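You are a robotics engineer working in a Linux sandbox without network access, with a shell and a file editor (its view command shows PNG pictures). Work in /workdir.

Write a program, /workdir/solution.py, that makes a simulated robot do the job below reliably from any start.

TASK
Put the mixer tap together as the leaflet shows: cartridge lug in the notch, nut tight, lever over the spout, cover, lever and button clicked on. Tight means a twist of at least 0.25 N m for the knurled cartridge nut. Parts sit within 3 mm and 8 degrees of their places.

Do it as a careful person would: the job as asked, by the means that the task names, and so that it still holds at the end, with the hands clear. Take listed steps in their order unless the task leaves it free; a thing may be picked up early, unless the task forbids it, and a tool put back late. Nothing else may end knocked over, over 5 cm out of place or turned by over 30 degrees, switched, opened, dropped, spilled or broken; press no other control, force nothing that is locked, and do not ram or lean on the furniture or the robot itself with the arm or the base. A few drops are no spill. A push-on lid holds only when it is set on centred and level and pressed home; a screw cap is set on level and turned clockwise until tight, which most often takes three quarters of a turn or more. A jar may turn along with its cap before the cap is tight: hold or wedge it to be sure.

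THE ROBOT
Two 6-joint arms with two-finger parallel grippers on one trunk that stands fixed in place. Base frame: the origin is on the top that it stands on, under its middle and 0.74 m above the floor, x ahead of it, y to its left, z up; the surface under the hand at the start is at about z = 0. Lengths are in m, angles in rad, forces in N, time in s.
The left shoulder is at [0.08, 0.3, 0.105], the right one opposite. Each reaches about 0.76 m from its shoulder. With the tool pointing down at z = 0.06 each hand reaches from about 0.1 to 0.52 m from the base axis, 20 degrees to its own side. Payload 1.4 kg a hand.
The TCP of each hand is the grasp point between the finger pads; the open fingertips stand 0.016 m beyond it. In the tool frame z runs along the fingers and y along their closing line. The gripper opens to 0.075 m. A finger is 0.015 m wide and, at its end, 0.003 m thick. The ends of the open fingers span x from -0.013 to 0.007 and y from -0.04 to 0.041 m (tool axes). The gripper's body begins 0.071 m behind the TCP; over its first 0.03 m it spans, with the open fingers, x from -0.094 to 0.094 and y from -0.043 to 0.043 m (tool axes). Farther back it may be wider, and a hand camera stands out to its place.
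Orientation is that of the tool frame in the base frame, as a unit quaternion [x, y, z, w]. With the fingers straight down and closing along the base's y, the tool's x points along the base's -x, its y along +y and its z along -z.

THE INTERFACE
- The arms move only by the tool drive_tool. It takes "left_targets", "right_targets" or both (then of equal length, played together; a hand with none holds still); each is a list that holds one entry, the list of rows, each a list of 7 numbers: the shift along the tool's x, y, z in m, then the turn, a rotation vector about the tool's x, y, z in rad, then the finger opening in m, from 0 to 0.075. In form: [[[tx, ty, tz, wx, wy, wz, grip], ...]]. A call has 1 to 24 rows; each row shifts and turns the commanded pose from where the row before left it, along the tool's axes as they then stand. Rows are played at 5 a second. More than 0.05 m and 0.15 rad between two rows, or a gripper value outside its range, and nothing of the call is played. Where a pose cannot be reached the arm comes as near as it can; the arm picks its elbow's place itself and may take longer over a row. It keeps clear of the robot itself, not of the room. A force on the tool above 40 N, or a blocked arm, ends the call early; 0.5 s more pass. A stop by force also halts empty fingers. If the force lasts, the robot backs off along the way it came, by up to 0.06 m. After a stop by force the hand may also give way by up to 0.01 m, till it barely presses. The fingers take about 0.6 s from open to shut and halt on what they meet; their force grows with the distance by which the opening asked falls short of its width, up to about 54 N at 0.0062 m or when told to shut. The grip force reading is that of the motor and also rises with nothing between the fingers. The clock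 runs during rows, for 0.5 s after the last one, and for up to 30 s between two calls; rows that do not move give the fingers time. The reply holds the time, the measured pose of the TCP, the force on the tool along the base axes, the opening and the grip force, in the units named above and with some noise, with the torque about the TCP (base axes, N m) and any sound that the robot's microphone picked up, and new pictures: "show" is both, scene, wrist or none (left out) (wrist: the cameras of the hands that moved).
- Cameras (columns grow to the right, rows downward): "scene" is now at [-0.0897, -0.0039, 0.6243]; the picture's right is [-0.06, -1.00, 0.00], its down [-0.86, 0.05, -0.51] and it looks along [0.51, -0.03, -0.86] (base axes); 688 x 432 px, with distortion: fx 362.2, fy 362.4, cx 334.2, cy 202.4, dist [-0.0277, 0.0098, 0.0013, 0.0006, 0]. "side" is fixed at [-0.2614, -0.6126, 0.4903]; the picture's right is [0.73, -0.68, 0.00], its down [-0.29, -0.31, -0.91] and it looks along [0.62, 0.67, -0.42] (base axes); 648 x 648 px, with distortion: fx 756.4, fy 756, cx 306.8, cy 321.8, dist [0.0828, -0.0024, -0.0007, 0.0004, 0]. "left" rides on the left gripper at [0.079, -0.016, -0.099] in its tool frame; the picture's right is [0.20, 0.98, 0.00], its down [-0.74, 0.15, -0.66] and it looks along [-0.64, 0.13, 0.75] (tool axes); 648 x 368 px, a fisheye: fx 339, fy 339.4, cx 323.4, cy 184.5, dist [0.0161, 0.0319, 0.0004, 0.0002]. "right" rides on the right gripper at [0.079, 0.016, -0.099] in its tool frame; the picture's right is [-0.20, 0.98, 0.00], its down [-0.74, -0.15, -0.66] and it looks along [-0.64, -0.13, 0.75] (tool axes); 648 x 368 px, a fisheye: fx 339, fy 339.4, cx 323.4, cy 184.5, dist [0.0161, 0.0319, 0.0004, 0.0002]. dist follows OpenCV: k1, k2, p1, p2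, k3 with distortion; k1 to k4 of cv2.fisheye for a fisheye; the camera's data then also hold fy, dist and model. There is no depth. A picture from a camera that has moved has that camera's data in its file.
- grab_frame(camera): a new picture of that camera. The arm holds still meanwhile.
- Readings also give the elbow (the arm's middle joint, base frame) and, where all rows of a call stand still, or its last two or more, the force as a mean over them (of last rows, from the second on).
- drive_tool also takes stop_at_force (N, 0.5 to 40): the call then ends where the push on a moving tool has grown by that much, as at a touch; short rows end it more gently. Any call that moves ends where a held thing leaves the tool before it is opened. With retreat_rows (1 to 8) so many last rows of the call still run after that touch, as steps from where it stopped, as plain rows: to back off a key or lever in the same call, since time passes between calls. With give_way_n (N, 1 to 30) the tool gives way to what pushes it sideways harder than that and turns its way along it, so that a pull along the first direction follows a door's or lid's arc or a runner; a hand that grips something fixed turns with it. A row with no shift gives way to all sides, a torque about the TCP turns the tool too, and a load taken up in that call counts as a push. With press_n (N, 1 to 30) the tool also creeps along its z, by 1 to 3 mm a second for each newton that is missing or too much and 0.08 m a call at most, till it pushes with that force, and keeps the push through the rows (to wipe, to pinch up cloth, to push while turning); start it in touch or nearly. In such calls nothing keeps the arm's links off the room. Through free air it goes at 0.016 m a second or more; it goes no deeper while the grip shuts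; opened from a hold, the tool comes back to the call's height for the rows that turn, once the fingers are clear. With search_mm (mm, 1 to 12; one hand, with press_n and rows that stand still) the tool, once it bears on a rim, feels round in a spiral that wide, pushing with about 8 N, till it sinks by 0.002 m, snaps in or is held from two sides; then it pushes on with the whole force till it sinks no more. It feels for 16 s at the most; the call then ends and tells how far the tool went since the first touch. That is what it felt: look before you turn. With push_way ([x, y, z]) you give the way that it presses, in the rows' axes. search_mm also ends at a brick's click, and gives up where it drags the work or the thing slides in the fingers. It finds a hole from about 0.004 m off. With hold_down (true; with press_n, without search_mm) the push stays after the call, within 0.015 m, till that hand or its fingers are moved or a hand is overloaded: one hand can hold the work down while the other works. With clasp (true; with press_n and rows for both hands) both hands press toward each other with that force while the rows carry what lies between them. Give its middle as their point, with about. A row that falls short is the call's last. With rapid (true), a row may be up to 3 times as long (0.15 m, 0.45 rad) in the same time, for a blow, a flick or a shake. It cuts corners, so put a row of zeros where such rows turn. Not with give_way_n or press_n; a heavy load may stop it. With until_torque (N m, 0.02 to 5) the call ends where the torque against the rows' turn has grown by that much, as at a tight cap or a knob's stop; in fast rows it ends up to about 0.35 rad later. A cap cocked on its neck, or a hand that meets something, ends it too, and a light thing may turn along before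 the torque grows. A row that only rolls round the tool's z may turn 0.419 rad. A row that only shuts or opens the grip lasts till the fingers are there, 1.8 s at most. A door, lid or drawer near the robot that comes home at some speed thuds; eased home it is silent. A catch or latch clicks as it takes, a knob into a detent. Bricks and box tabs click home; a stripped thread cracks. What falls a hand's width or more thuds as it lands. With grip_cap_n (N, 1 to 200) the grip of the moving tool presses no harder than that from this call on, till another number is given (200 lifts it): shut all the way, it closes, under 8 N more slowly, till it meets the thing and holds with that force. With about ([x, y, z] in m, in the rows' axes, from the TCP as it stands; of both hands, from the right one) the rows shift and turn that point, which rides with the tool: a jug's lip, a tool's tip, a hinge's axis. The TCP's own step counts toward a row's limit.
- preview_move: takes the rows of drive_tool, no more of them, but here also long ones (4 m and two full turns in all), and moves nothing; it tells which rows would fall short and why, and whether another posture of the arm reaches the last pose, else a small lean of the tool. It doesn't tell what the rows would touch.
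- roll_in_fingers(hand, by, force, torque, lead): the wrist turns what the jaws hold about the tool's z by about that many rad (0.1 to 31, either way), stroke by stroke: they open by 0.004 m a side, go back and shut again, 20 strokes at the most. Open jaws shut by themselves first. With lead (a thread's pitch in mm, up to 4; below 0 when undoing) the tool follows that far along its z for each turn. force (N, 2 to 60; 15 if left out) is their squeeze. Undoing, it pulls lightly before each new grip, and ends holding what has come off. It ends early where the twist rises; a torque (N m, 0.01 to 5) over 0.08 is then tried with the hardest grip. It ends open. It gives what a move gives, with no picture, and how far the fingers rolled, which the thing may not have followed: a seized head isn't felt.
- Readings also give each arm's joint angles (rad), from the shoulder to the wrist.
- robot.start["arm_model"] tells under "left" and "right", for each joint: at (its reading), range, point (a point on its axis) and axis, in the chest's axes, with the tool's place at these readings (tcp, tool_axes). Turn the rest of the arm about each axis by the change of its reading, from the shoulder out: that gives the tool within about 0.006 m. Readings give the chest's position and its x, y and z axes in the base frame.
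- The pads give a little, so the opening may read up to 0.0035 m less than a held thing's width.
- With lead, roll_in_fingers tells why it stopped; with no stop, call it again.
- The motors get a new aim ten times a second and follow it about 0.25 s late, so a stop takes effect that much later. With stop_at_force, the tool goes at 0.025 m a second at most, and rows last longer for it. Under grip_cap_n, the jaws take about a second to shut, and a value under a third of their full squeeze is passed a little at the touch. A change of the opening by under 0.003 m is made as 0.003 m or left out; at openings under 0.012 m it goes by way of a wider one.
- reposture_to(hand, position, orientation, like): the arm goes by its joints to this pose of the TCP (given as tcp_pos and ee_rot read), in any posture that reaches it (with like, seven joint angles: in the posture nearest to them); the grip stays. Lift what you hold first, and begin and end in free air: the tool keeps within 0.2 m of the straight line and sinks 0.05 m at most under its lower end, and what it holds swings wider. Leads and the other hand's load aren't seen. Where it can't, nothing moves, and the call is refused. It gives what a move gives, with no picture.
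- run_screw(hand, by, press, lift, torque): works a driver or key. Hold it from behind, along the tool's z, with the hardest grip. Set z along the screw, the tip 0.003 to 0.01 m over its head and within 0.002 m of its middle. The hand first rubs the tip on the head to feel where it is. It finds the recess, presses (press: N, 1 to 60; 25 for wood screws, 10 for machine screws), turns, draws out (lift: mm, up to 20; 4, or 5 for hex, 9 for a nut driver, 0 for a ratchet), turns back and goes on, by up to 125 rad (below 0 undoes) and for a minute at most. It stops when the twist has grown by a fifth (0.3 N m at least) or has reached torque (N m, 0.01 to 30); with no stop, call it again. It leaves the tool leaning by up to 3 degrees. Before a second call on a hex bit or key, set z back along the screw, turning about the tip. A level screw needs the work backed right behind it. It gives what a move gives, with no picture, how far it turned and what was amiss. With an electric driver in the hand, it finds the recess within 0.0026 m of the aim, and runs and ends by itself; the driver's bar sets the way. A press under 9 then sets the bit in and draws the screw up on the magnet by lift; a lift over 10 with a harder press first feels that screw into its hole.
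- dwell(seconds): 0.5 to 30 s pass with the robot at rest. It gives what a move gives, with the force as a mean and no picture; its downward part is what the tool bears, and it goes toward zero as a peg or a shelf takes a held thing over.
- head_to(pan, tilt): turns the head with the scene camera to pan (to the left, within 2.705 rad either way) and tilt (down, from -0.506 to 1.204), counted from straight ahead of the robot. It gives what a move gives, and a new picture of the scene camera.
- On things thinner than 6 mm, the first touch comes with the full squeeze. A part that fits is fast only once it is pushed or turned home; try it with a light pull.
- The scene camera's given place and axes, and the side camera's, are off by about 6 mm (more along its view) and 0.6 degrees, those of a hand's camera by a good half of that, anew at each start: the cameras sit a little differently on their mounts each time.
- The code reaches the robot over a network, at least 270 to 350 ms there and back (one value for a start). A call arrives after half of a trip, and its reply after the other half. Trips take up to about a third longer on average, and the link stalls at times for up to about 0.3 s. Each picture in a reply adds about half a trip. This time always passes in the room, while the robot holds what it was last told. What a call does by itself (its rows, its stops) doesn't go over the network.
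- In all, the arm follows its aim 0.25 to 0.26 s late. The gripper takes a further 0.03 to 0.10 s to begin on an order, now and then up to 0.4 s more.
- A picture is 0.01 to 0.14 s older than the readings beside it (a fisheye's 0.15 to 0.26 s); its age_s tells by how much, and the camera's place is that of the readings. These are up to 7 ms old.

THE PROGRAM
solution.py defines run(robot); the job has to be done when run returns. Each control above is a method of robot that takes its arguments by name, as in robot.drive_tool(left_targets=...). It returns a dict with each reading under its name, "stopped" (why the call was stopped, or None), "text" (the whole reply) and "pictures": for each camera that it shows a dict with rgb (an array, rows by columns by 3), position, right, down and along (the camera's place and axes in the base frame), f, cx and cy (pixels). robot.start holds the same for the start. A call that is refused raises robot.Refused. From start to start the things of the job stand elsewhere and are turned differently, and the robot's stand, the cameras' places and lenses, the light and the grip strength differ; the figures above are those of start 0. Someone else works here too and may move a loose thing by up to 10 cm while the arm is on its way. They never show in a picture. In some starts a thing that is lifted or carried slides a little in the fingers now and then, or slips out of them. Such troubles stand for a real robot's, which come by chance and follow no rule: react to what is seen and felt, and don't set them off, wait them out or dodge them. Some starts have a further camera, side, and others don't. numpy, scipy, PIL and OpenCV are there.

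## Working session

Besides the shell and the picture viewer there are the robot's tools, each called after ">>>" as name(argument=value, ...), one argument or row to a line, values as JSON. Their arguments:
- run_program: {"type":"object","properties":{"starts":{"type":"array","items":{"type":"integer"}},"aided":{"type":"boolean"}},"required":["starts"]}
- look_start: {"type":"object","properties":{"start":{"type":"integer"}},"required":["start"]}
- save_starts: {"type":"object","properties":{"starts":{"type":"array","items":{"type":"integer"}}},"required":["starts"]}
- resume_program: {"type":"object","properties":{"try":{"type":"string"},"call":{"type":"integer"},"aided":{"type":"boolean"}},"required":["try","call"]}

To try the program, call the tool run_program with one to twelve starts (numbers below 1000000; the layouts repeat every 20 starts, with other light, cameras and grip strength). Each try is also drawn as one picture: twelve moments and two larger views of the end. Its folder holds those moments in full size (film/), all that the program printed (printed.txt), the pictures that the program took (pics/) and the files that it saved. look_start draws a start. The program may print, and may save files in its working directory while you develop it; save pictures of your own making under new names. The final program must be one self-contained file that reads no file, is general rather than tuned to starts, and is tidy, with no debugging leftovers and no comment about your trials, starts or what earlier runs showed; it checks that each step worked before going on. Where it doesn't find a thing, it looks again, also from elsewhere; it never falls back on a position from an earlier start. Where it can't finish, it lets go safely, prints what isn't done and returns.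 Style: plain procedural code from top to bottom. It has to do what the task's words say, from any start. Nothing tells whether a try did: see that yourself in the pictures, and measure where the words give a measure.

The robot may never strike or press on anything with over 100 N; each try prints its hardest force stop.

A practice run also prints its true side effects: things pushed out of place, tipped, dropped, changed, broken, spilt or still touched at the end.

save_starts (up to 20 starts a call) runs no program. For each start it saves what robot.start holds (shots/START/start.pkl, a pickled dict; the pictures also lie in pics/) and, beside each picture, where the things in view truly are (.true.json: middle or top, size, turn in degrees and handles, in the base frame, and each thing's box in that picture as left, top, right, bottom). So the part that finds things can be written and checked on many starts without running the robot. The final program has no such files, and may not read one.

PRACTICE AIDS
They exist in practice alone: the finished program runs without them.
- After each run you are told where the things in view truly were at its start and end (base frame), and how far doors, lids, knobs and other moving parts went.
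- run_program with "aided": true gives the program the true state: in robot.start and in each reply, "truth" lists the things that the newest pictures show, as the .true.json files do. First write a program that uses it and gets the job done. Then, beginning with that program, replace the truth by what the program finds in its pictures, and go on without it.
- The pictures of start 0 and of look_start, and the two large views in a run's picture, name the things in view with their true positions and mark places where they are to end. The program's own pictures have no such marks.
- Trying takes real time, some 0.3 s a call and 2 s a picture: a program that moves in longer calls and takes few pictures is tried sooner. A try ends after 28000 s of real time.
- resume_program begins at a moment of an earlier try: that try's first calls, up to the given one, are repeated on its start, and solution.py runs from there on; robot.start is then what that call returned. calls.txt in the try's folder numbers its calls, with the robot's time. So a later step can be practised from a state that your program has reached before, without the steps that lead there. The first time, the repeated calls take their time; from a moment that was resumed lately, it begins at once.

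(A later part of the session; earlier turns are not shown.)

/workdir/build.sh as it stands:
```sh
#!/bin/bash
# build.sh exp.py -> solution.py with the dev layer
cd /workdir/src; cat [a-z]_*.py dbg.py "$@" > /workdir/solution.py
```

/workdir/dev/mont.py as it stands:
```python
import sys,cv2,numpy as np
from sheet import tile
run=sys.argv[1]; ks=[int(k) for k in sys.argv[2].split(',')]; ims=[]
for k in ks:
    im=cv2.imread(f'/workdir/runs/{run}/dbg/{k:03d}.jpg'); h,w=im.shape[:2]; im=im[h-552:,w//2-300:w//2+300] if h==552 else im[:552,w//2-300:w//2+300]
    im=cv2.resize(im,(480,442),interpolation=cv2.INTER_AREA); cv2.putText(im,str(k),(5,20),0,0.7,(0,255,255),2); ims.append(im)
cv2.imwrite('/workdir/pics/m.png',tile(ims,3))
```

```bash
cd /workdir/dev; grep -v "back_off" ../runs/038_start133/log.txt | cut -c1-170 | head -62; python3 mont.py 038_start133 0,1,11,12
```

```text
c243 == fit_part('cartridge',): sim 630s real 511s cpu 1s pics 0
c243 fit_part cartridge
c244   pic 0 scene 0.2s: left tr 0.84/62|right t 0.83/95|tap 0.78/273|seal 0.81/20|nut 0.78/13|cover 0.82/140|lever 0.79/140|button 0.73/65|rod 0.80/64
c244   fetch cartridge
c244     find_lug
c246       LOSE cartridge [0.385, 0.169, 0.005] yaw 152 tilt 0 pic 1
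c246       found cartridge [0.479, 0.157, 0.023] yaw 175 tilt 88 
c246       pic 1 left 3.2s: 
c246   TROUBLE fit_part cartridge the cartridge is not where it was
c246 == fit_part('cartridge',): sim 634s real 521s cpu 4s pics 2
c246 fit_part cartridge
c247   pic 2 scene 0.2s: left tr 0.83/57|right t 0.83/95|tap 0.75/127|nut 0.74/15|cover 0.82/140|lever 0.79/140|button 0.76/65|rod 0.80/64
c247   fetch cartridge
c247     grip cartridge left lean 12 yaw -52
c249     pic 3 left 0.2s: left tr 0.78/18|right t 0.80/33|tap 0.70/160|cartrid 0.68/84|nut 0.77/20|cover 0.77/100|rod 0.71/68
c251     pic 4 left 0.2s: left tr 0.75/27|tap 0.65/123|cartrid 0.73/72|nut 0.76/42|cover 0.76/74|rod 0.73/66
c260     pic 5 left 0.2s: left tr 0.80/23|right t 0.77/31|tap 0.70/155|nut 0.79/24|cover 0.75/100|rod 0.73/66|cartrid 0.70/51
c260   set_down cartridge
c262     pic 6 left 0.2s: left tr 0.83/48|tap 0.53/67|nut 0.81/76|cartrid 0.68/51
c271     pic 7 left 0.1s: left tr 0.83/51|tap 0.58/73|cartrid 0.65/84|nut 0.81/76
c271   TROUBLE fit_part cartridge no grip on the cartridge leads to the tap
c274 == fit_part('cartridge',): sim 708s real 654s cpu 34s pics 8
c274 fit_part cartridge
c275   pic 8 scene 0.2s: left tr 0.80/74|right t 0.83/95|tap 0.79/273|seal 0.81/20|cartrid 0.78/115|nut 0.78/63|cover 0.82/140|lever 0.79/140|button 0.73/65|rod 0.80/64
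c275   fetch cartridge
c275     grip cartridge right lean 40 yaw 89
c279     pic 9 right 0.1s: left tr 0.82/44|cartrid 0.60/114|nut 0.79/76
c281     pic 10 right 0.1s: left tr 0.83/45|cartrid 0.59/121|nut 0.76/76
c288     SLID cartridge [ 0.2 -0.  -0.   1.   4.  -0. ] 0.56 pic 11
c288     pic 11 right 0.2s: left tr 0.82/46|nut 0.81/76|cartrid 0.56/70
c288   set_down cartridge
c291     SLID cartridge [0. 0. 0. 0. 0. 0.] 0.54 pic 12
c291     pic 12 right 0.3s: right t 0.84/61|tap 0.44/18|cover 0.75/137|lever 0.71/144|rod 0.72/56|cartrid 0.54/71
c305     pic 13 right 0.2s: right t 0.80/63|tap 0.43/22|cartrid 0.60/105|cover 0.76/146|lever 0.72/141|rod 0.70/56
c305   TROUBLE fit_part cartridge no grip on the cartridge leads to the tap
c308 == fit_part('cartridge',): sim 782s real 780s cpu 45s pics 14
c308 fit_part cartridge
c309   pic 14 scene 0.1s: left tr 0.84/96|right t 0.83/91|tap 0.79/273|seal 0.81/20|cartrid 0.77/128|nut 0.84/76|cover 0.81/140|lever 0.79/140|button 0.74/65|rod 0.81/62
c309   fetch cartridge
c309     find_lug
c311       pic 15 right 0.1s: right t 0.80/45|cartrid 0.62/118|cover 0.78/95|lever 0.68/113|button 0.73/65
c314       pic 16 right 0.1s: right t 0.77/47|tap 0.59/221|cartrid 0.68/113|cover 0.73/89|lever 0.69/109|rod 0.70/66
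c317       pic 17 right 0.1s: right t 0.78/55|tap 0.73/34|cartrid 0.63/128|cover 0.68/35|lever 0.70/145|button 0.71/65|rod 0.66/46
c319       pic 18 right 0.1s: right t 0.84/55|cartrid 0.64/124|cover 0.77/79|lever 0.65/144|rod 0.73/19
c321       pic 19 right 0.1s: right t 0.84/51|cartrid 0.62/124|cover 0.69/23|lever 0.68/106|button 0.70/64|rod 0.75/49
c321       pic 20 right 0.1s: right t 0.84/51|cartrid 0.69/115|cover 0.69/23|lever 0.69/106|button 0.70/64|rod 0.74/49
c321     -> [0.394, -0.287, 0.005] yaw -162 tilt 0
c321     grip cartridge right lean 25 yaw 48
c324     pic 21 right 0.2s: left tr 0.67/14|right t 0.79/48|tap 0.59/320|cartrid 0.73/113|cover 0.73/98|lever 0.66/118|rod 0.52/30
c326     pic 22 right 0.2s: left tr 0.83/33|right t 0.80/38|tap 0.61/175|cartrid 0.74/113|cover 0.66/106|lever 0.66/135|rod 0.48/14
c333     pic 23 right 0.2s: left tr 0.74/35|right t 0.82/45|tap 0.59/326|cover 0.74/30|lever 0.66/128|rod 0.66/66|cartrid 0.74/90
c335   pic 24 right 0.2s: left tr 0.84/56|right t 0.74/12|tap 0.72/105|seal 0.71/18|nut 0.82/76|cover 0.73/44|cartrid 0.63/91
c335   line_up cartridge 0.116
c339     pic 25 right 0.2s: left tr 0.84/56|right t 0.76/13|tap 0.68/116|nut 0.80/76|cover 0.72/43|cartrid 0.68/91
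c348   -> rel [ -0.1  -0.3 116.5] tilt 0.1 yaw -0.1 F [0.5, -0.5, -1.1] w 0.0229
c348   lower cartridge
c348     creep_down cartridge
c368   -> rel [ -0.6  -0.3 102.8] tilt 0.0 yaw -0.0 F [0.9, 0.9, -0.8] w 0.0228
c368   push_home cartridge
c369     bear 8 7 rel [ 0.2  0.1 96. ] tilt 0.7 yaw -0.8 F [-1.7, -1.8, 3.3] w 0.0228
c370     bear 4.0 1 rel [-0.   0.3 96.5] tilt 0.6 yaw -0.9 F [-1.0, -0.8, -0.3] w 0.0228
c371     bear 0 1 rel [-0.1  0.2 97.3] tilt 0.5 yaw -1.0 F [-0.2, 0.5, -4.3] w 0.0228
```

View /workdir/pics/m.png

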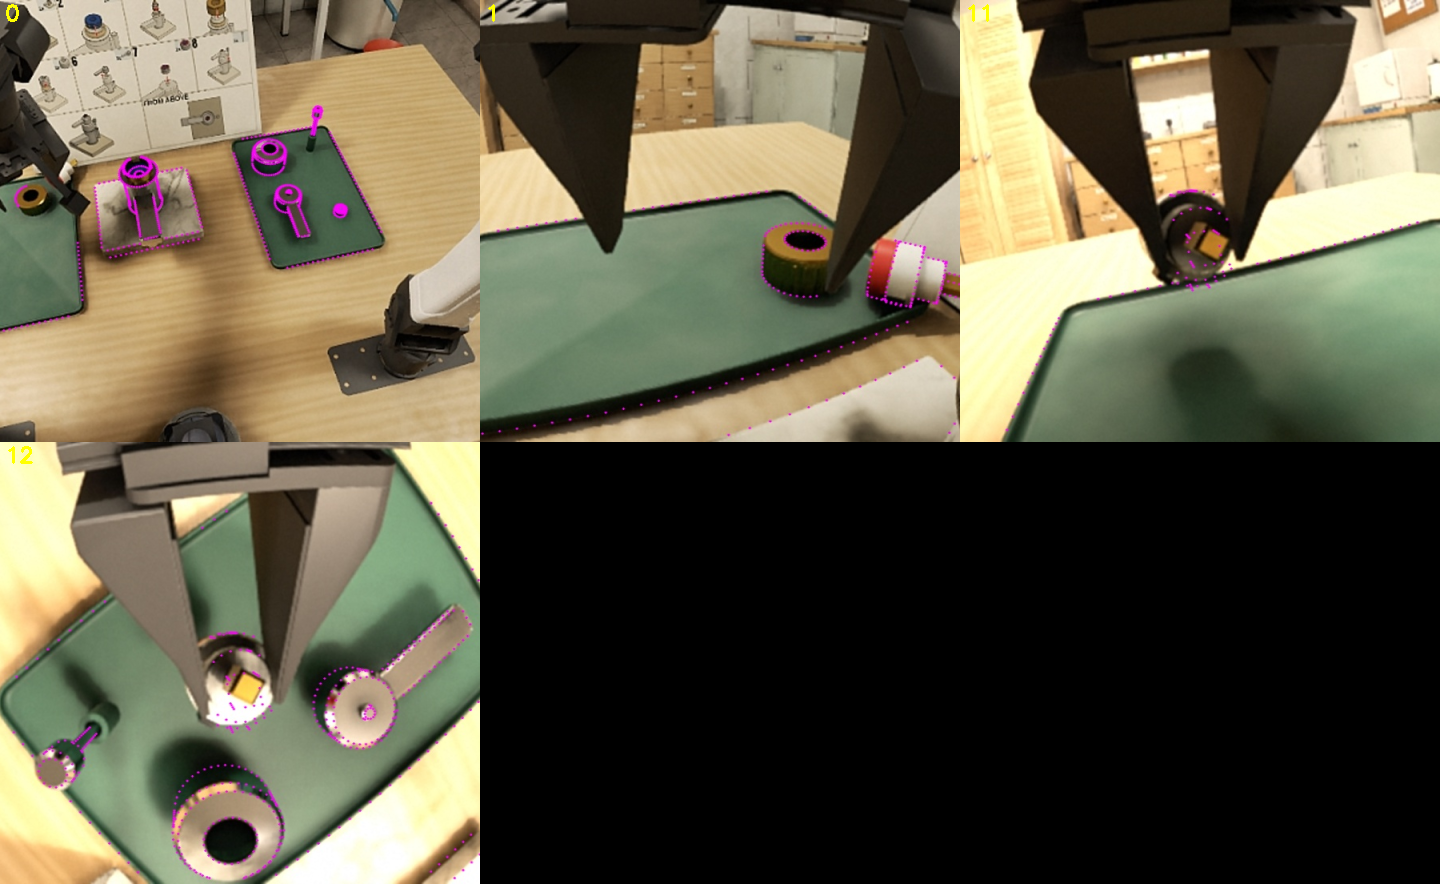

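```bash
cd /workdir/runs; grep -h "DROPPED nut\|FAILED nut\|OK nut" 029_*/printed.txt | cut -c1-140; for d in 029_*; do if grep -q "DROPPED nut.*tilt [6-9][0-9] " $d/printed.txt; then echo == $d; grep -A8 "DROPPED nut" $d/printed.txt | cut -c1-120; fi; done
```

```text
c190 DROPPED nut 0.40 [0.316, 0.005, 0.012] [0.0, 0.024] tilt 0 yaw 180.0 pics 46 48
c232 OK nut
c209 DROPPED nut 0.45 [0.392, 0.146, 0.023] [0.011, 0.035] tilt 180 yaw 176.0 pics 52 54
c633 FAILED nut the nut does not line up
c184 DROPPED nut 0.32 [0.347, 0.175, 0.017] [0.005, 0.029] tilt 0 yaw -71.0 pics 49 51
c225 OK nut
c292 DROPPED nut 0.53 [0.473, 0.344, 0.05] [0.037, 0.063] tilt 179 yaw 27.0 pics 85 87
c498 FAILED nut the nut does not line up
c248 DROPPED nut 0.35 [0.386, 0.281, 0.03] [-0.005, 0.065] tilt 90 yaw 4.0 pics 73 75
c295 FAILED nut there is no place to put the nut down
c169 DROPPED nut 0.42 [0.338, 0.06, 0.017] [0.005, 0.029] tilt 0 yaw -86.0 pics 46 48
c212 OK nut
c186 DROPPED nut 0.56 [0.395, 0.055, 0.012] [0.0, 0.024] tilt 180 yaw -42.0 pics 48 50
c596 FAILED nut the nut does not line up
c135 DROPPED nut 0.34 [0.352, 0.149, 0.02] [0.004, 0.037] tilt 8 yaw -77.0 pics 35 37
c182 OK nut
c206 DROPPED nut 0.66 [0.516, 0.071, 0.028] [-0.004, 0.059] tilt 55 yaw -86.0 pics 51 53
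c473 FAILED nut the nut is not to be found
c219 DROPPED nut 0.68 [0.347, 0.124, 0.025] [-0.001, 0.052] tilt 90 yaw -50.0 pics 51 53
c255 FAILED nut the nut is out of reach
== 029_start14
c248 DROPPED nut 0.35 [0.386, 0.281, 0.03] [-0.005, 0.065] tilt 90 yaw 4.0 pics 73 75
c256 found nut [0.387, 0.291, 0.029] yaw 93 tilt 90  e[ 0.5  9.6 33.9] t90/90
c256 LOSE nut [0.387, 0.291, 0.029] yaw 93 tilt 90 pic 76
c256 TROUBLE fit_part nut the nut is out of reach
c260 found nut [0.384, 0.292, 0.03] yaw -86 tilt 92  e[-1.5 11.4 35.3] t92/90
c260 LOSE nut [0.384, 0.292, 0.03] yaw -86 tilt 92 pic 78
c260 TROUBLE fit_part nut the nut is out of reach
c263 found nut [0.388, 0.265, 0.029] yaw 95 tilt 93  e[  2.  -16.2  34.4] t93/90
c263 LOSE nut [0.388, 0.265, 0.029] yaw 95 tilt 93 pic 80
== 029_start6
c219 DROPPED nut 0.68 [0.347, 0.124, 0.025] [-0.001, 0.052] tilt 90 yaw -50.0 pics 51 53
c221 found nut [0.337, 0.117, 0.025] yaw -143 tilt 90  e[-9.8 -7.2 25.5] t90/90
c221 LOSE nut [0.337, 0.117, 0.025] yaw -143 tilt 90 pic 51
c221 TROUBLE fit_part nut the nut is out of reach
c225 found nut [0.357, 0.132, 0.024] yaw 39 tilt 90  e[ 9.7  7.7 25.1] t90/90
c225 LOSE nut [0.357, 0.132, 0.024] yaw 39 tilt 90 pic 53
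c225 TROUBLE fit_part nut the nut is out of reach
c228 found nut [0.356, 0.131, 0.025] yaw 41 tilt 88  e[ 9.   7.  26.3] t88/90
c228 LOSE nut [0.356, 0.131, 0.025] yaw 41 tilt 88 pic 55
```

```bash
cd /workdir; sed -i "s/^DROP=.*/DROP=('cartridge',); ORDER=('cartridge',); FRAC=(0.25,0.7)/" src/x3.py; grep -n "seat(\"cartridge\|SEAT\[" src/g_steps.py | head -3; sed -i "s/^DROP=.*/DROP=('cartridge',); ORDER=('seal','cartridge'); FRAC=(0.25,0.7)/" src/x3.py; ./build.sh x3.py
```

```text
312:    if PARENT[name] == "tap" and sits_right(name, SEAT[name]) and (name not in CLICKING or NOW.get("clicked") == name):
313:        return confirm(name, free_hand_near(pose("tap")[:3, 3]), SEAT[name])
333:        if height_on_tap(name) > SEAT[name] + 0.005:
```

>>> run_program(
  starts=[1,3,4,7,9,10,11,12,13,16,17,19],
  aided=true,
)

```text
start 1: the program ran to its end; ended at 332 s after 158 calls; force stops 0; side effects: none; picture: runs/039_start1/film.png
truly, at the start (base frame, m): tap body middle [0.234, 0.001, 0.056], turned -71.0 degrees; seal plate middle [0.185, 0.185, 0.011], turned -90.0 degrees; tap cartridge middle [0.26, 0.253, 0.034], turned -180.0 degrees; waste rod middle [0.36, -0.305, 0.053], turned -90.0 degrees; knurled cartridge nut middle [0.35, 0.19, 0.017], turned -90.0 degrees; dome cover middle [0.345, -0.22, 0.024], turned -90.0 degrees; tap lever middle [0.217, -0.225, 0.021], turned -90.0 degrees; lever button middle [0.21, -0.305, 0.011], turned -90.0 degrees; green lever tray middle [0.27, -0.26, 0.02], turned -90.0 degrees; green cartridge tray middle [0.27, 0.22, 0.006], turned -90.0 degrees; mixer tap leaflet middle [0.517, -0.02, 0.133], turned -90.0 degrees
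truly, at the end (base frame, m): tap body middle [0.234, 0.001, 0.056], turned -71.0 degrees; seal plate middle [0.258, 0.009, 0.09], turned -166.0 degrees; tap cartridge middle [0.259, 0.009, 0.125], turned -72.0 degrees; waste rod middle [0.36, -0.305, 0.053], turned -90.0 degrees; knurled cartridge nut middle [0.35, 0.19, 0.017], turned -90.0 degrees; dome cover middle [0.345, -0.22, 0.024], turned -90.0 degrees; tap lever middle [0.217, -0.225, 0.021], turned -90.0 degrees; lever button middle [0.21, -0.305, 0.011], turned -90.0 degrees; mixer tap leaflet middle [0.517, -0.02, 0.133], turned -90.0 degrees; green cartridge tray middle [0.27, 0.22, 0.006], turned -90.0 degrees; green lever tray middle [0.27, -0.26, 0.02], turned -90.0 degrees
c68 LOSE cartridge [0.279, 0.215, 0.132] yaw 129 tilt 7 pic 19
c68 TROUBLE fit_part cartridge dev drop
c69 DROPPED cartridge 0.27 [0.325, 0.265, 0.021] [-0.004, 0.047] tilt 90 yaw -40.0 pics 21 23
c72 found cartridge [0.309, 0.244, 0.021] yaw -138 tilt 88  e[-14.9 -19.9  24.9] y-8 t88/90
c86 SLID cartridge [ 0.7  0.5  0.2 -4.6  0.9 -2.4] 0.65 pic 24
c86 BADFIT cartridge  e[-14.8 -18.9  28.2] y83 t89/90 pic 24
c102 TROUBLE fit_part cartridge no grip on the cartridge leads to the tap
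c158 OK cartridge
c158 == end: sim 331s real 443s cpu 45s pics 37

start 3: the program ran to its end; ended at 248 s after 125 calls; force stops 0; side effects: none; picture: runs/039_start3/film.png
truly, at the start (base frame, m): tap body middle [0.27, -0.02, 0.056], turned 105.0 degrees; seal plate middle [0.185, 0.185, 0.011], turned -90.0 degrees; tap cartridge middle [0.26, 0.253, 0.034], turned -180.0 degrees; waste rod middle [0.36, -0.305, 0.053], turned -90.0 degrees; knurled cartridge nut middle [0.35, 0.19, 0.017], turned -90.0 degrees; dome cover middle [0.345, -0.22, 0.024], turned -90.0 degrees; tap lever middle [0.217, -0.225, 0.021], turned -90.0 degrees; lever button middle [0.21, -0.305, 0.011], turned -90.0 degrees; green lever tray middle [0.27, -0.26, 0.02], turned -90.0 degrees; green cartridge tray middle [0.27, 0.22, 0.006], turned -90.0 degrees; mixer tap leaflet middle [0.517, -0.02, 0.133], turned -90.0 degrees
truly, at the end (base frame, m): tap body middle [0.203, 0.011, 0.056], turned 102.0 degrees; seal plate middle [0.18, 0.006, 0.09], turned -174.0 degrees; tap cartridge middle [0.178, 0.005, 0.125], turned 103.0 degrees; waste rod middle [0.36, -0.305, 0.053], turned -90.0 degrees; knurled cartridge nut middle [0.351, 0.189, 0.017], turned -89.0 degrees; dome cover middle [0.345, -0.22, 0.024], turned -90.0 degrees; tap lever middle [0.217, -0.225, 0.021], turned -90.0 degrees; lever button middle [0.21, -0.305, 0.011], turned -90.0 degrees; green cartridge tray middle [0.27, 0.22, 0.006], turned -90.0 degrees; green lever tray middle [0.27, -0.26, 0.02], turned -90.0 degrees; mixer tap leaflet middle [0.517, -0.02, 0.133], turned -90.0 degrees
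c8 LOSE tap [0.248, -0.026, -0.0] yaw 15 tilt 0 pic 2
c8 found tap [0.182, 0.005, 0.0] yaw 12 tilt 0  e[ 2.4 -0.6  0.1] y0 t0/0
c74 LOSE cartridge [0.294, 0.113, 0.128] yaw 53 tilt 8 pic 19
c74 TROUBLE fit_part cartridge dev drop
c75 DROPPED cartridge 0.37 [0.278, 0.204, 0.034] [0.005, 0.063] tilt 0 yaw -158.0 pics 21 23
c79 found cartridge [0.277, 0.205, 0.005] yaw 115 tilt 0  e[-0. -0.  0.] y3 t0/0
c125 OK cartridge
c125 == end: sim 248s real 361s cpu 31s pics 31

start 4: the program ran to its end; ended at 345 s after 173 calls; force stops 0; side effects: none; picture: runs/039_start4/film.png
truly, at the start (base frame, m): tap body middle [0.381, -0.04, 0.056], turned -99.0 degrees; seal plate middle [0.282, 0.188, 0.011], turned -89.0 degrees; tap cartridge middle [0.356, 0.258, 0.034], turned -179.0 degrees; waste rod middle [0.46, -0.305, 0.053], turned -90.0 degrees; knurled cartridge nut middle [0.447, 0.195, 0.017], turned -89.0 degrees; dome cover middle [0.445, -0.22, 0.024], turned -90.0 degrees; tap lever middle [0.317, -0.225, 0.021], turned -90.0 degrees; lever button middle [0.31, -0.305, 0.011], turned -90.0 degrees; green lever tray middle [0.37, -0.26, 0.02], turned -90.0 degrees; green cartridge tray middle [0.367, 0.224, 0.006], turned -89.0 degrees; mixer tap leaflet middle [0.617, -0.02, 0.133], turned -90.0 degrees
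truly, at the end (base frame, m): tap body middle [0.381, -0.04, 0.056], turned -99.0 degrees; seal plate middle [0.406, -0.044, 0.09], turned -89.0 degrees; tap cartridge middle [0.407, -0.045, 0.125], turned -101.0 degrees; waste rod middle [0.46, -0.305, 0.053], turned -90.0 degrees; knurled cartridge nut middle [0.447, 0.195, 0.017], turned -89.0 degrees; dome cover middle [0.445, -0.22, 0.024], turned -90.0 degrees; tap lever middle [0.317, -0.225, 0.021], turned -90.0 degrees; lever button middle [0.31, -0.305, 0.011], turned -90.0 degrees; mixer tap leaflet middle [0.617, -0.02, 0.133], turned -90.0 degrees; green lever tray middle [0.37, -0.26, 0.02], turned -90.0 degrees; green cartridge tray middle [0.367, 0.224, 0.006], turned -89.0 degrees
c80 LOSE cartridge [0.386, 0.151, 0.157] yaw 130 tilt 15 pic 19
c80 TROUBLE fit_part cartridge dev drop
c81 DROPPED cartridge 0.41 [0.345, 0.267, 0.024] [0.002, 0.047] tilt 90 yaw -142.0 pics 21 23
c83 found cartridge [0.363, 0.244, 0.025] yaw -129 tilt 89  e[ 18.7 -24.6  23.3] y103 t89/90
c96 BADFIT cartridge  e[ 19.2 -24.1  20.4] y94 t89/90 pic 24
c109 TROUBLE fit_part cartridge no grip on the cartridge leads to the tap
c173 OK cartridge
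c173 == end: sim 344s real 447s cpu 43s pics 39

start 7: the program ran to its end; ended at 381 s after 154 calls; force stops 0; side effects: none; picture: runs/039_start7/film.png
truly, at the start (base frame, m): tap body middle [0.408, -0.129, 0.056], turned -180.0 degrees; seal plate middle [0.285, 0.085, 0.011], turned -90.0 degrees; tap cartridge middle [0.36, 0.153, 0.034], turned -180.0 degrees; waste rod middle [0.46, -0.405, 0.053], turned -90.0 degrees; knurled cartridge nut middle [0.45, 0.09, 0.017], turned -90.0 degrees; dome cover middle [0.445, -0.32, 0.024], turned -90.0 degrees; tap lever middle [0.317, -0.325, 0.021], turned -90.0 degrees; lever button middle [0.31, -0.405, 0.011], turned -90.0 degrees; green lever tray middle [0.37, -0.36, 0.02], turned -90.0 degrees; green cartridge tray middle [0.37, 0.12, 0.006], turned -90.0 degrees; mixer tap leaflet middle [0.62, -0.128, 0.133], turned -89.0 degrees
truly, at the end (base frame, m): tap body middle [0.408, -0.129, 0.056], turned -180.0 degrees; seal plate middle [0.408, -0.154, 0.09], turned -129.0 degrees; tap cartridge middle [0.409, -0.156, 0.125], turned -178.0 degrees; waste rod middle [0.46, -0.405, 0.053], turned -90.0 degrees; knurled cartridge nut middle [0.45, 0.09, 0.017], turned -90.0 degrees; dome cover middle [0.445, -0.32, 0.024], turned -90.0 degrees; tap lever middle [0.317, -0.325, 0.021], turned -90.0 degrees; lever button middle [0.31, -0.405, 0.011], turned -90.0 degrees; mixer tap leaflet middle [0.62, -0.128, 0.133], turned -89.0 degrees; green lever tray middle [0.37, -0.36, 0.02], turned -90.0 degrees; green cartridge tray middle [0.37, 0.12, 0.006], turned -90.0 degrees
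c70 BADFIT cartridge  e[ 2.   3.2 -0.4] y1 t1/1 pic 19
c71 ! drive_tool heard: thud
c72 LOSE cartridge [0.421, -0.131, 0.138] yaw 89 tilt 1 pic 19
c72 TROUBLE fit_part cartridge dev drop
c73 DROPPED cartridge 0.68 [0.479, -0.011, 0.029] [0.0, 0.058] tilt 0 yaw -177.0 pics 21 23
c97 found cartridge [0.479, -0.007, -0.0] yaw -174 tilt 0  e[ 0.5  2.5 -0. ] y93 t0/0
c154 OK cartridge
c154 == end: sim 380s real 489s cpu 56s pics 41

start 9: the program ran to its end; ended at 256 s after 119 calls; force stops 0; side effects: none; picture: runs/039_start9/film.png
truly, at the start (base frame, m): tap body middle [0.236, -0.025, 0.056], turned -157.0 degrees; seal plate middle [0.185, 0.185, 0.011], turned -90.0 degrees; tap cartridge middle [0.26, 0.253, 0.034], turned -180.0 degrees; waste rod middle [0.36, -0.305, 0.053], turned -90.0 degrees; knurled cartridge nut middle [0.35, 0.19, 0.017], turned -90.0 degrees; dome cover middle [0.345, -0.22, 0.024], turned -90.0 degrees; tap lever middle [0.217, -0.225, 0.021], turned -90.0 degrees; lever button middle [0.21, -0.305, 0.011], turned -90.0 degrees; green lever tray middle [0.27, -0.26, 0.02], turned -90.0 degrees; green cartridge tray middle [0.27, 0.22, 0.006], turned -90.0 degrees; mixer tap leaflet middle [0.517, -0.02, 0.133], turned -90.0 degrees
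truly, at the end (base frame, m): tap body middle [0.236, -0.025, 0.056], turned -157.0 degrees; seal plate middle [0.246, -0.047, 0.09], turned -167.0 degrees; tap cartridge middle [0.246, -0.048, 0.125], turned -158.0 degrees; waste rod middle [0.36, -0.305, 0.053], turned -90.0 degrees; knurled cartridge nut middle [0.35, 0.19, 0.017], turned -90.0 degrees; dome cover middle [0.345, -0.22, 0.024], turned -90.0 degrees; tap lever middle [0.217, -0.225, 0.021], turned -90.0 degrees; lever button middle [0.21, -0.305, 0.011], turned -90.0 degrees; mixer tap leaflet middle [0.517, -0.02, 0.133], turned -90.0 degrees; green lever tray middle [0.27, -0.26, 0.02], turned -90.0 degrees; green cartridge tray middle [0.27, 0.22, 0.006], turned -90.0 degrees
c67 LOSE cartridge [0.315, 0.134, 0.123] yaw 104 tilt 4 pic 20
c67 TROUBLE fit_part cartridge dev drop
c68 DROPPED cartridge 0.31 [0.272, 0.24, 0.034] [0.005, 0.063] tilt 0 yaw -180.0 pics 22 24
c70 found cartridge [0.273, 0.242, 0.005] yaw 89 tilt 0  e[ 1.2  0.5 -0. ] y-1 t0/0
c119 OK cartridge
c119 == end: sim 255s real 377s cpu 31s pics 31

start 10: the program ran to its end; ended at 404 s after 186 calls; force stops 0; side effects: none; picture: runs/039_start10/film.png
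truly, at the start (base frame, m): tap body middle [0.391, -0.037, 0.056], turned 104.0 degrees; seal plate middle [0.285, 0.185, 0.011], turned -90.0 degrees; tap cartridge middle [0.36, 0.253, 0.034], turned -180.0 degrees; waste rod middle [0.46, -0.305, 0.053], turned -90.0 degrees; knurled cartridge nut middle [0.45, 0.19, 0.017], turned -90.0 degrees; dome cover middle [0.445, -0.22, 0.024], turned -90.0 degrees; tap lever middle [0.317, -0.225, 0.021], turned -90.0 degrees; lever button middle [0.31, -0.305, 0.011], turned -90.0 degrees; green lever tray middle [0.37, -0.26, 0.02], turned -90.0 degrees; green cartridge tray middle [0.37, 0.22, 0.006], turned -90.0 degrees; mixer tap leaflet middle [0.617, -0.02, 0.133], turned -90.0 degrees; fluted sleeve middle [0.482, 0.529, -0.177], turned -90.0 degrees; blue sleeve tray middle [0.57, 0.484, -0.189], turned -90.0 degrees
truly, at the end (base frame, m): tap body middle [0.391, -0.037, 0.056], turned 104.0 degrees; seal plate middle [0.368, -0.043, 0.09], turned -135.0 degrees; tap cartridge middle [0.366, -0.044, 0.125], turned 102.0 degrees; waste rod middle [0.46, -0.305, 0.053], turned -90.0 degrees; knurled cartridge nut middle [0.45, 0.19, 0.017], turned -90.0 degrees; dome cover middle [0.445, -0.22, 0.024], turned -90.0 degrees; tap lever middle [0.317, -0.225, 0.021], turned -90.0 degrees; lever button middle [0.31, -0.305, 0.011], turned -90.0 degrees; mixer tap leaflet middle [0.617, -0.02, 0.133], turned -90.0 degrees; green lever tray middle [0.37, -0.26, 0.02], turned -90.0 degrees; green cartridge tray middle [0.37, 0.22, 0.006], turned -90.0 degrees
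c61 LOSE cartridge [0.361, 0.256, 0.005] yaw 89 tilt 0 pic 17
c61 found cartridge [0.459, 0.247, 0.005] yaw -176 tilt 0  e[ 1.2  0.2 -0.1] y93 t0/0
c61 TROUBLE fit_part cartridge the cartridge is not where it was
c74 LOSE cartridge [0.455, 0.105, 0.137] yaw 51 tilt 5 pic 23
c74 TROUBLE fit_part cartridge dev drop
c75 DROPPED cartridge 0.39 [0.495, 0.264, 0.022] [-0.005, 0.048] tilt 90 yaw -87.0 pics 25 27
c85 found cartridge [0.466, 0.261, 0.023] yaw 173 tilt 87  e[-27.5  -2.6  27.7] y-10 t87/90
c97 BADFIT cartridge  e[-27.5  -1.3  28.4] y-103 t91/90 pic 31
c99 BADFIT cartridge  e[-0.1 28.  25.9] y-79 t90/89 pic 32
c106 TROUBLE fit_part cartridge no grip on the cartridge leads to the tap
c123 SLID cartridge [-4.5 -1.3  6.7  1.1  1.5  1.4] 0.66 pic 37
c123 BADFIT cartridge  e[-0.3 34.6 25.8] y42 t89/89 pic 37
c126 BADFIT cartridge  e[ 0.1  1.6 -3.3] y-42 t0/3 pic 38
c138 TROUBLE fit_part cartridge no grip on the cartridge leads to the tap
c186 OK cartridge
c186 == end: sim 404s real 539s cpu 80s pics 49

start 11: the program ran to its end; ended at 408 s after 186 calls; force stops 0; side effects: none; picture: runs/039_start11/film.png
truly, at the start (base frame, m): tap body middle [0.266, -0.013, 0.056], turned -50.0 degrees; seal plate middle [0.185, 0.185, 0.011], turned -90.0 degrees; tap cartridge middle [0.26, 0.253, 0.034], turned -180.0 degrees; waste rod middle [0.36, -0.305, 0.053], turned -90.0 degrees; knurled cartridge nut middle [0.35, 0.19, 0.017], turned -90.0 degrees; dome cover middle [0.345, -0.22, 0.024], turned -90.0 degrees; tap lever middle [0.217, -0.225, 0.021], turned -90.0 degrees; lever button middle [0.21, -0.305, 0.011], turned -90.0 degrees; green lever tray middle [0.27, -0.26, 0.02], turned -90.0 degrees; green cartridge tray middle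 [0.27, 0.22, 0.006], turned -90.0 degrees; mixer tap leaflet middle [0.517, -0.02, 0.133], turned -90.0 degrees
truly, at the end (base frame, m): tap body middle [0.266, -0.013, 0.056], turned -50.0 degrees; seal plate middle [0.285, 0.003, 0.09], turned -155.0 degrees; tap cartridge middle [0.286, 0.004, 0.125], turned -50.0 degrees; waste rod middle [0.36, -0.305, 0.053], turned -90.0 degrees; knurled cartridge nut middle [0.35, 0.19, 0.017], turned -90.0 degrees; dome cover middle [0.345, -0.22, 0.024], turned -90.0 degrees; tap lever middle [0.217, -0.225, 0.021], turned -90.0 degrees; lever button middle [0.21, -0.305, 0.011], turned -90.0 degrees; mixer tap leaflet middle [0.517, -0.02, 0.133], turned -90.0 degrees; green cartridge tray middle [0.27, 0.22, 0.006], turned -90.0 degrees; green lever tray middle [0.27, -0.26, 0.02], turned -90.0 degrees
c64 ! drive_tool heard: thud
c65 LOSE cartridge [0.291, 0.167, 0.159] yaw 149 tilt 7 pic 20
c65 TROUBLE fit_part cartridge dev drop
c66 DROPPED cartridge 0.40 [0.302, 0.266, 0.024] [-0.002, 0.049] tilt 90 yaw 169.0 pics 22 24
c70 found cartridge [0.296, 0.237, 0.022] yaw -121 tilt 88  e[ -6.7 -30.6  24.3] y160 t88/90
c85 BADFIT cartridge  e[ -7.4 -30.5  26.1] y86 t91/90 pic 26
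c101 TROUBLE fit_part cartridge no grip on the cartridge leads to the tap
c131 TROUBLE fit_part cartridge no grip on the cartridge leads to the tap
c186 OK cartridge
c186 == end: sim 407s real 538s cpu 70s pics 48

start 12: the program ran to its end; ended at 528 s after 232 calls; force stops 0; side effects: none; picture: runs/039_start12/film.png
truly, at the start (base frame, m): tap body middle [0.287, -0.015, 0.056], turned 166.0 degrees; seal plate middle [0.185, 0.185, 0.011], turned -90.0 degrees; tap cartridge middle [0.26, 0.253, 0.034], turned -180.0 degrees; waste rod middle [0.36, -0.305, 0.053], turned -90.0 degrees; knurled cartridge nut middle [0.35, 0.19, 0.017], turned -90.0 degrees; dome cover middle [0.345, -0.22, 0.024], turned -90.0 degrees; tap lever middle [0.217, -0.225, 0.021], turned -90.0 degrees; lever button middle [0.21, -0.305, 0.011], turned -90.0 degrees; green lever tray middle [0.27, -0.26, 0.02], turned -90.0 degrees; green cartridge tray middle [0.27, 0.22, 0.006], turned -90.0 degrees; mixer tap leaflet middle [0.517, -0.02, 0.133], turned -90.0 degrees; globe bulb middle [0.382, -0.564, -0.15], turned -90.0 degrees; globe bulb middle [0.47, -0.564, -0.15], turned -90.0 degrees; blue bulb tray middle [0.47, -0.524, -0.184], turned -90.0 degrees; globe bulb middle [0.558, -0.564, -0.15], turned -90.0 degrees
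truly, at the end (base frame, m): tap body middle [0.287, -0.015, 0.056], turned 166.0 degrees; seal plate middle [0.282, -0.038, 0.09], turned 169.0 degrees; tap cartridge middle [0.281, -0.04, 0.125], turned 164.0 degrees; waste rod middle [0.36, -0.305, 0.053], turned -90.0 degrees; knurled cartridge nut middle [0.35, 0.19, 0.017], turned -90.0 degrees; dome cover middle [0.345, -0.22, 0.024], turned -90.0 degrees; tap lever middle [0.217, -0.225, 0.021], turned -90.0 degrees; lever button middle [0.21, -0.305, 0.011], turned -90.0 degrees; mixer tap leaflet middle [0.517, -0.02, 0.133], turned -90.0 degrees; green lever tray middle [0.27, -0.26, 0.02], turned -90.0 degrees; green cartridge tray middle [0.27, 0.22, 0.006], turned -90.0 degrees
c69 LOSE cartridge [0.297, 0.119, 0.135] yaw 82 tilt 3 pic 19
c69 TROUBLE fit_part cartridge dev drop
c70 DROPPED cartridge 0.31 [0.21, 0.25, 0.021] [-0.005, 0.047] tilt 90 yaw 53.0 pics 21 23
c74 found cartridge [0.234, 0.234, 0.023] yaw -151 tilt 90  e[ 23.  -15.1  28.5] y-114 t90/90
c87 SLID cartridge [ 1.2 -1.9  2.5  0.4  1.7  0.1] 0.67 pic 25
c87 BADFIT cartridge  e[ 21.4 -16.7  22.6] y-154 t92/90 pic 25
c89 BADFIT cartridge  e[  1.8 -29.5  22.3] y120 t90/89 pic 26
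c104 TROUBLE fit_part cartridge no grip on the cartridge leads to the tap
c112 LOSE cartridge [0.224, 0.202, 0.023] yaw 6 tilt 90 pic 29
c112 TROUBLE fit_part cartridge the cartridge is not where it was
c118 found cartridge [0.308, 0.149, 0.023] yaw 158 tilt 94  e[ 19.8 -24.2  18.9] y27 t94/90
c130 BADFIT cartridge  e[ 18.1 -23.2  18.5] y89 t90/90 pic 34
c143 TROUBLE fit_part cartridge no grip on the cartridge leads to the tap
c176 TROUBLE fit_part cartridge no grip on the cartridge leads to the tap
c232 OK cartridge
c232 == end: sim 527s real 692s cpu 107s pics 57

start 13: the program ran to its end; ended at 345 s after 160 calls; force stops 0; side effects: none; picture: runs/039_start13/film.png
truly, at the start (base frame, m): tap body middle [0.368, 0.007, 0.056], turned -90.0 degrees; seal plate middle [0.285, 0.185, 0.011], turned -90.0 degrees; tap cartridge middle [0.36, 0.253, 0.034], turned -180.0 degrees; waste rod middle [0.46, -0.305, 0.053], turned -90.0 degrees; knurled cartridge nut middle [0.45, 0.19, 0.017], turned -90.0 degrees; dome cover middle [0.445, -0.22, 0.024], turned -90.0 degrees; tap lever middle [0.317, -0.225, 0.021], turned -90.0 degrees; lever button middle [0.31, -0.305, 0.011], turned -90.0 degrees; green lever tray middle [0.37, -0.26, 0.02], turned -90.0 degrees; green cartridge tray middle [0.37, 0.22, 0.006], turned -90.0 degrees; mixer tap leaflet middle [0.617, -0.02, 0.133], turned -90.0 degrees
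truly, at the end (base frame, m): tap body middle [0.368, 0.007, 0.056], turned -90.0 degrees; seal plate middle [0.392, 0.007, 0.09], turned -173.0 degrees; tap cartridge middle [0.393, 0.007, 0.125], turned -91.0 degrees; waste rod middle [0.46, -0.305, 0.053], turned -90.0 degrees; knurled cartridge nut middle [0.45, 0.19, 0.017], turned -90.0 degrees; dome cover middle [0.445, -0.22, 0.024], turned -90.0 degrees; tap lever middle [0.317, -0.225, 0.021], turned -90.0 degrees; lever button middle [0.31, -0.305, 0.011], turned -90.0 degrees; mixer tap leaflet middle [0.617, -0.02, 0.133], turned -90.0 degrees; green cartridge tray middle [0.37, 0.22, 0.006], turned -90.0 degrees; green lever tray middle [0.37, -0.26, 0.02], turned -90.0 degrees
c74 LOSE cartridge [0.368, 0.227, 0.121] yaw 119 tilt 14 pic 19
c74 TROUBLE fit_part cartridge dev drop
c75 DROPPED cartridge 0.29 [0.365, 0.298, 0.024] [0.002, 0.046] tilt 90 yaw -174.0 pics 21 23
c77 found cartridge [0.367, 0.268, 0.024] yaw 33 tilt 91  e[  2.6 -31.3  21.7] y-63 t91/90
c88 BADFIT cartridge  e[  3.1 -30.4  20.4] y-92 t90/90 pic 24
c101 TROUBLE fit_part cartridge no grip on the cartridge leads to the tap
c160 OK cartridge
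c160 == end: sim 344s real 473s cpu 43s pics 38

start 16: the program ran to its end; ended at 351 s after 155 calls; force stops 0; side effects: none; picture: runs/039_start16/film.png
truly, at the start (base frame, m): tap body middle [0.26, -0.147, 0.056], turned -80.0 degrees; seal plate middle [0.185, 0.085, 0.011], turned -90.0 degrees; tap cartridge middle [0.26, 0.153, 0.034], turned -180.0 degrees; waste rod middle [0.36, -0.405, 0.053], turned -90.0 degrees; knurled cartridge nut middle [0.35, 0.09, 0.017], turned -90.0 degrees; dome cover middle [0.345, -0.32, 0.024], turned -90.0 degrees; tap lever middle [0.217, -0.325, 0.021], turned -90.0 degrees; lever button middle [0.21, -0.405, 0.011], turned -90.0 degrees; green lever tray middle [0.27, -0.36, 0.02], turned -90.0 degrees; mixer tap leaflet middle [0.517, -0.12, 0.133], turned -90.0 degrees; green cartridge tray middle [0.27, 0.12, 0.006], turned -90.0 degrees
truly, at the end (base frame, m): tap body middle [0.26, -0.147, 0.056], turned -80.0 degrees; seal plate middle [0.283, -0.143, 0.09], turned -88.0 degrees; tap cartridge middle [0.285, -0.143, 0.125], turned -81.0 degrees; waste rod middle [0.36, -0.405, 0.053], turned -90.0 degrees; knurled cartridge nut middle [0.35, 0.09, 0.017], turned -90.0 degrees; dome cover middle [0.345, -0.32, 0.024], turned -90.0 degrees; tap lever middle [0.217, -0.325, 0.021], turned -90.0 degrees; lever button middle [0.21, -0.405, 0.011], turned -90.0 degrees; mixer tap leaflet middle [0.517, -0.12, 0.133], turned -90.0 degrees; green lever tray middle [0.27, -0.36, 0.02], turned -90.0 degrees; green cartridge tray middle [0.27, 0.12, 0.006], turned -90.0 degrees
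c62 LOSE cartridge [0.316, 0.121, 0.107] yaw 118 tilt 23 pic 19
c62 TROUBLE fit_part cartridge dev drop
c63 DROPPED cartridge 0.27 [0.235, 0.192, 0.022] [-0.004, 0.047] tilt 90 yaw 4.0 pics 21 23
c72 found cartridge [0.239, 0.161, 0.025] yaw 21 tilt 91  e[  4.4 -29.5  28.7] y107 t91/90
c83 BADFIT cartridge  e[  4.2 -28.7  26.4] y85 t89/90 pic 27
c98 TROUBLE fit_part cartridge no grip on the cartridge leads to the tap
c155 OK cartridge
c155 == end: sim 350s real 456s cpu 53s pics 40

start 17: the program ran to its end; ended at 368 s after 167 calls; force stops 0; side effects: none; picture: runs/039_start17/film.png
truly, at the start (base frame, m): tap body middle [0.314, -0.034, 0.056], turned -97.0 degrees; seal plate middle [0.235, 0.135, 0.011], turned -90.0 degrees; tap cartridge middle [0.31, 0.203, 0.034], turned -180.0 degrees; waste rod middle [0.41, -0.355, 0.053], turned -90.0 degrees; knurled cartridge nut middle [0.4, 0.14, 0.017], turned -90.0 degrees; dome cover middle [0.395, -0.27, 0.024], turned -90.0 degrees; tap lever middle [0.267, -0.275, 0.021], turned -90.0 degrees; lever button middle [0.26, -0.355, 0.011], turned -90.0 degrees; green lever tray middle [0.32, -0.31, 0.02], turned -90.0 degrees; green cartridge tray middle [0.32, 0.17, 0.006], turned -90.0 degrees; mixer tap leaflet middle [0.567, -0.07, 0.133], turned -90.0 degrees
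truly, at the end (base frame, m): tap body middle [0.314, -0.034, 0.056], turned -97.0 degrees; seal plate middle [0.338, -0.037, 0.09], turned -3.0 degrees; tap cartridge middle [0.341, -0.037, 0.125], turned -99.0 degrees; waste rod middle [0.41, -0.355, 0.053], turned -90.0 degrees; knurled cartridge nut middle [0.4, 0.14, 0.017], turned -90.0 degrees; dome cover middle [0.395, -0.27, 0.024], turned -90.0 degrees; tap lever middle [0.267, -0.275, 0.021], turned -90.0 degrees; lever button middle [0.26, -0.355, 0.011], turned -90.0 degrees; mixer tap leaflet middle [0.567, -0.07, 0.133], turned -90.0 degrees; green cartridge tray middle [0.32, 0.17, 0.006], turned -90.0 degrees; green lever tray middle [0.32, -0.31, 0.02], turned -90.0 degrees
c72 LOSE cartridge [0.336, 0.105, 0.137] yaw 125 tilt 9 pic 20
c72 TROUBLE fit_part cartridge dev drop
c73 DROPPED cartridge 0.36 [0.319, 0.222, 0.024] [0.003, 0.045] tilt 90 yaw -169.0 pics 22 24
c75 found cartridge [0.324, 0.194, 0.026] yaw -8 tilt 89  e[  5.2 -29.5  22.9] y-109 t89/90
c87 BADFIT cartridge  e[  5.9 -29.9  20.5] y-99 t89/90 pic 25
c98 TROUBLE fit_part cartridge no grip on the cartridge leads to the tap
c167 OK cartridge
c167 == end: sim 368s real 497s cpu 50s pics 41

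start 19: the program ran to its end; ended at 352 s after 162 calls; force stops 0; side effects: none; picture: runs/039_start19/film.png
truly, at the start (base frame, m): tap body middle [0.356, -0.025, 0.056], turned 16.0 degrees; seal plate middle [0.285, 0.185, 0.011], turned -90.0 degrees; tap cartridge middle [0.36, 0.253, 0.034], turned -180.0 degrees; waste rod middle [0.46, -0.305, 0.053], turned -90.0 degrees; knurled cartridge nut middle [0.45, 0.19, 0.017], turned -90.0 degrees; dome cover middle [0.445, -0.22, 0.024], turned -90.0 degrees; tap lever middle [0.317, -0.225, 0.021], turned -90.0 degrees; lever button middle [0.31, -0.305, 0.011], turned -90.0 degrees; green lever tray middle [0.37, -0.26, 0.02], turned -90.0 degrees; green cartridge tray middle [0.37, 0.22, 0.006], turned -90.0 degrees; mixer tap leaflet middle [0.622, -0.032, 0.133], turned -90.0 degrees
truly, at the end (base frame, m): tap body middle [0.356, -0.025, 0.056], turned 16.0 degrees; seal plate middle [0.349, -0.001, 0.09], turned -132.0 degrees; tap cartridge middle [0.349, 0.001, 0.125], turned 17.0 degrees; waste rod middle [0.46, -0.305, 0.053], turned -90.0 degrees; knurled cartridge nut middle [0.45, 0.19, 0.017], turned -90.0 degrees; dome cover middle [0.445, -0.22, 0.024], turned -90.0 degrees; tap lever middle [0.317, -0.225, 0.021], turned -90.0 degrees; lever button middle [0.31, -0.305, 0.011], turned -90.0 degrees; mixer tap leaflet middle [0.622, -0.032, 0.133], turned -90.0 degrees; green cartridge tray middle [0.37, 0.22, 0.006], turned -90.0 degrees; green lever tray middle [0.37, -0.26, 0.02], turned -90.0 degrees
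c70 ! drive_tool heard: thud
c71 LOSE cartridge [0.355, 0.108, 0.168] yaw 11 tilt 12 pic 20
c71 TROUBLE fit_part cartridge dev drop
c72 DROPPED cartridge 0.45 [0.251, 0.094, 0.019] [-0.007, 0.044] tilt 90 yaw -38.0 pics 22 24
c74 found cartridge [0.27, 0.116, 0.018] yaw 1 tilt 88  e[20.1 23.1 24.5] y129 t88/90
c88 SLID cartridge [-1.  -0.8  4.3  1.1  3.2 -3.7] 0.63 pic 25
c88 BADFIT cartridge  e[22.1 25.6 22.4] y-177 t86/89 pic 25
c91 BADFIT cartridge  e[-0.5  0.5  0.3] y147 t1/6 pic 26
c102 TROUBLE fit_part cartridge no grip on the cartridge leads to the tap
c162 OK cartridge
c162 == end: sim 351s real 482s cpu 47s pics 40
```

```bash
cd /workdir; rm -rf src_v039; cp -r src src_v039; ./build.sh; df -h /workdir | tail -1
```

```text
/dev/vda        252G   15G   67G  18% /
```

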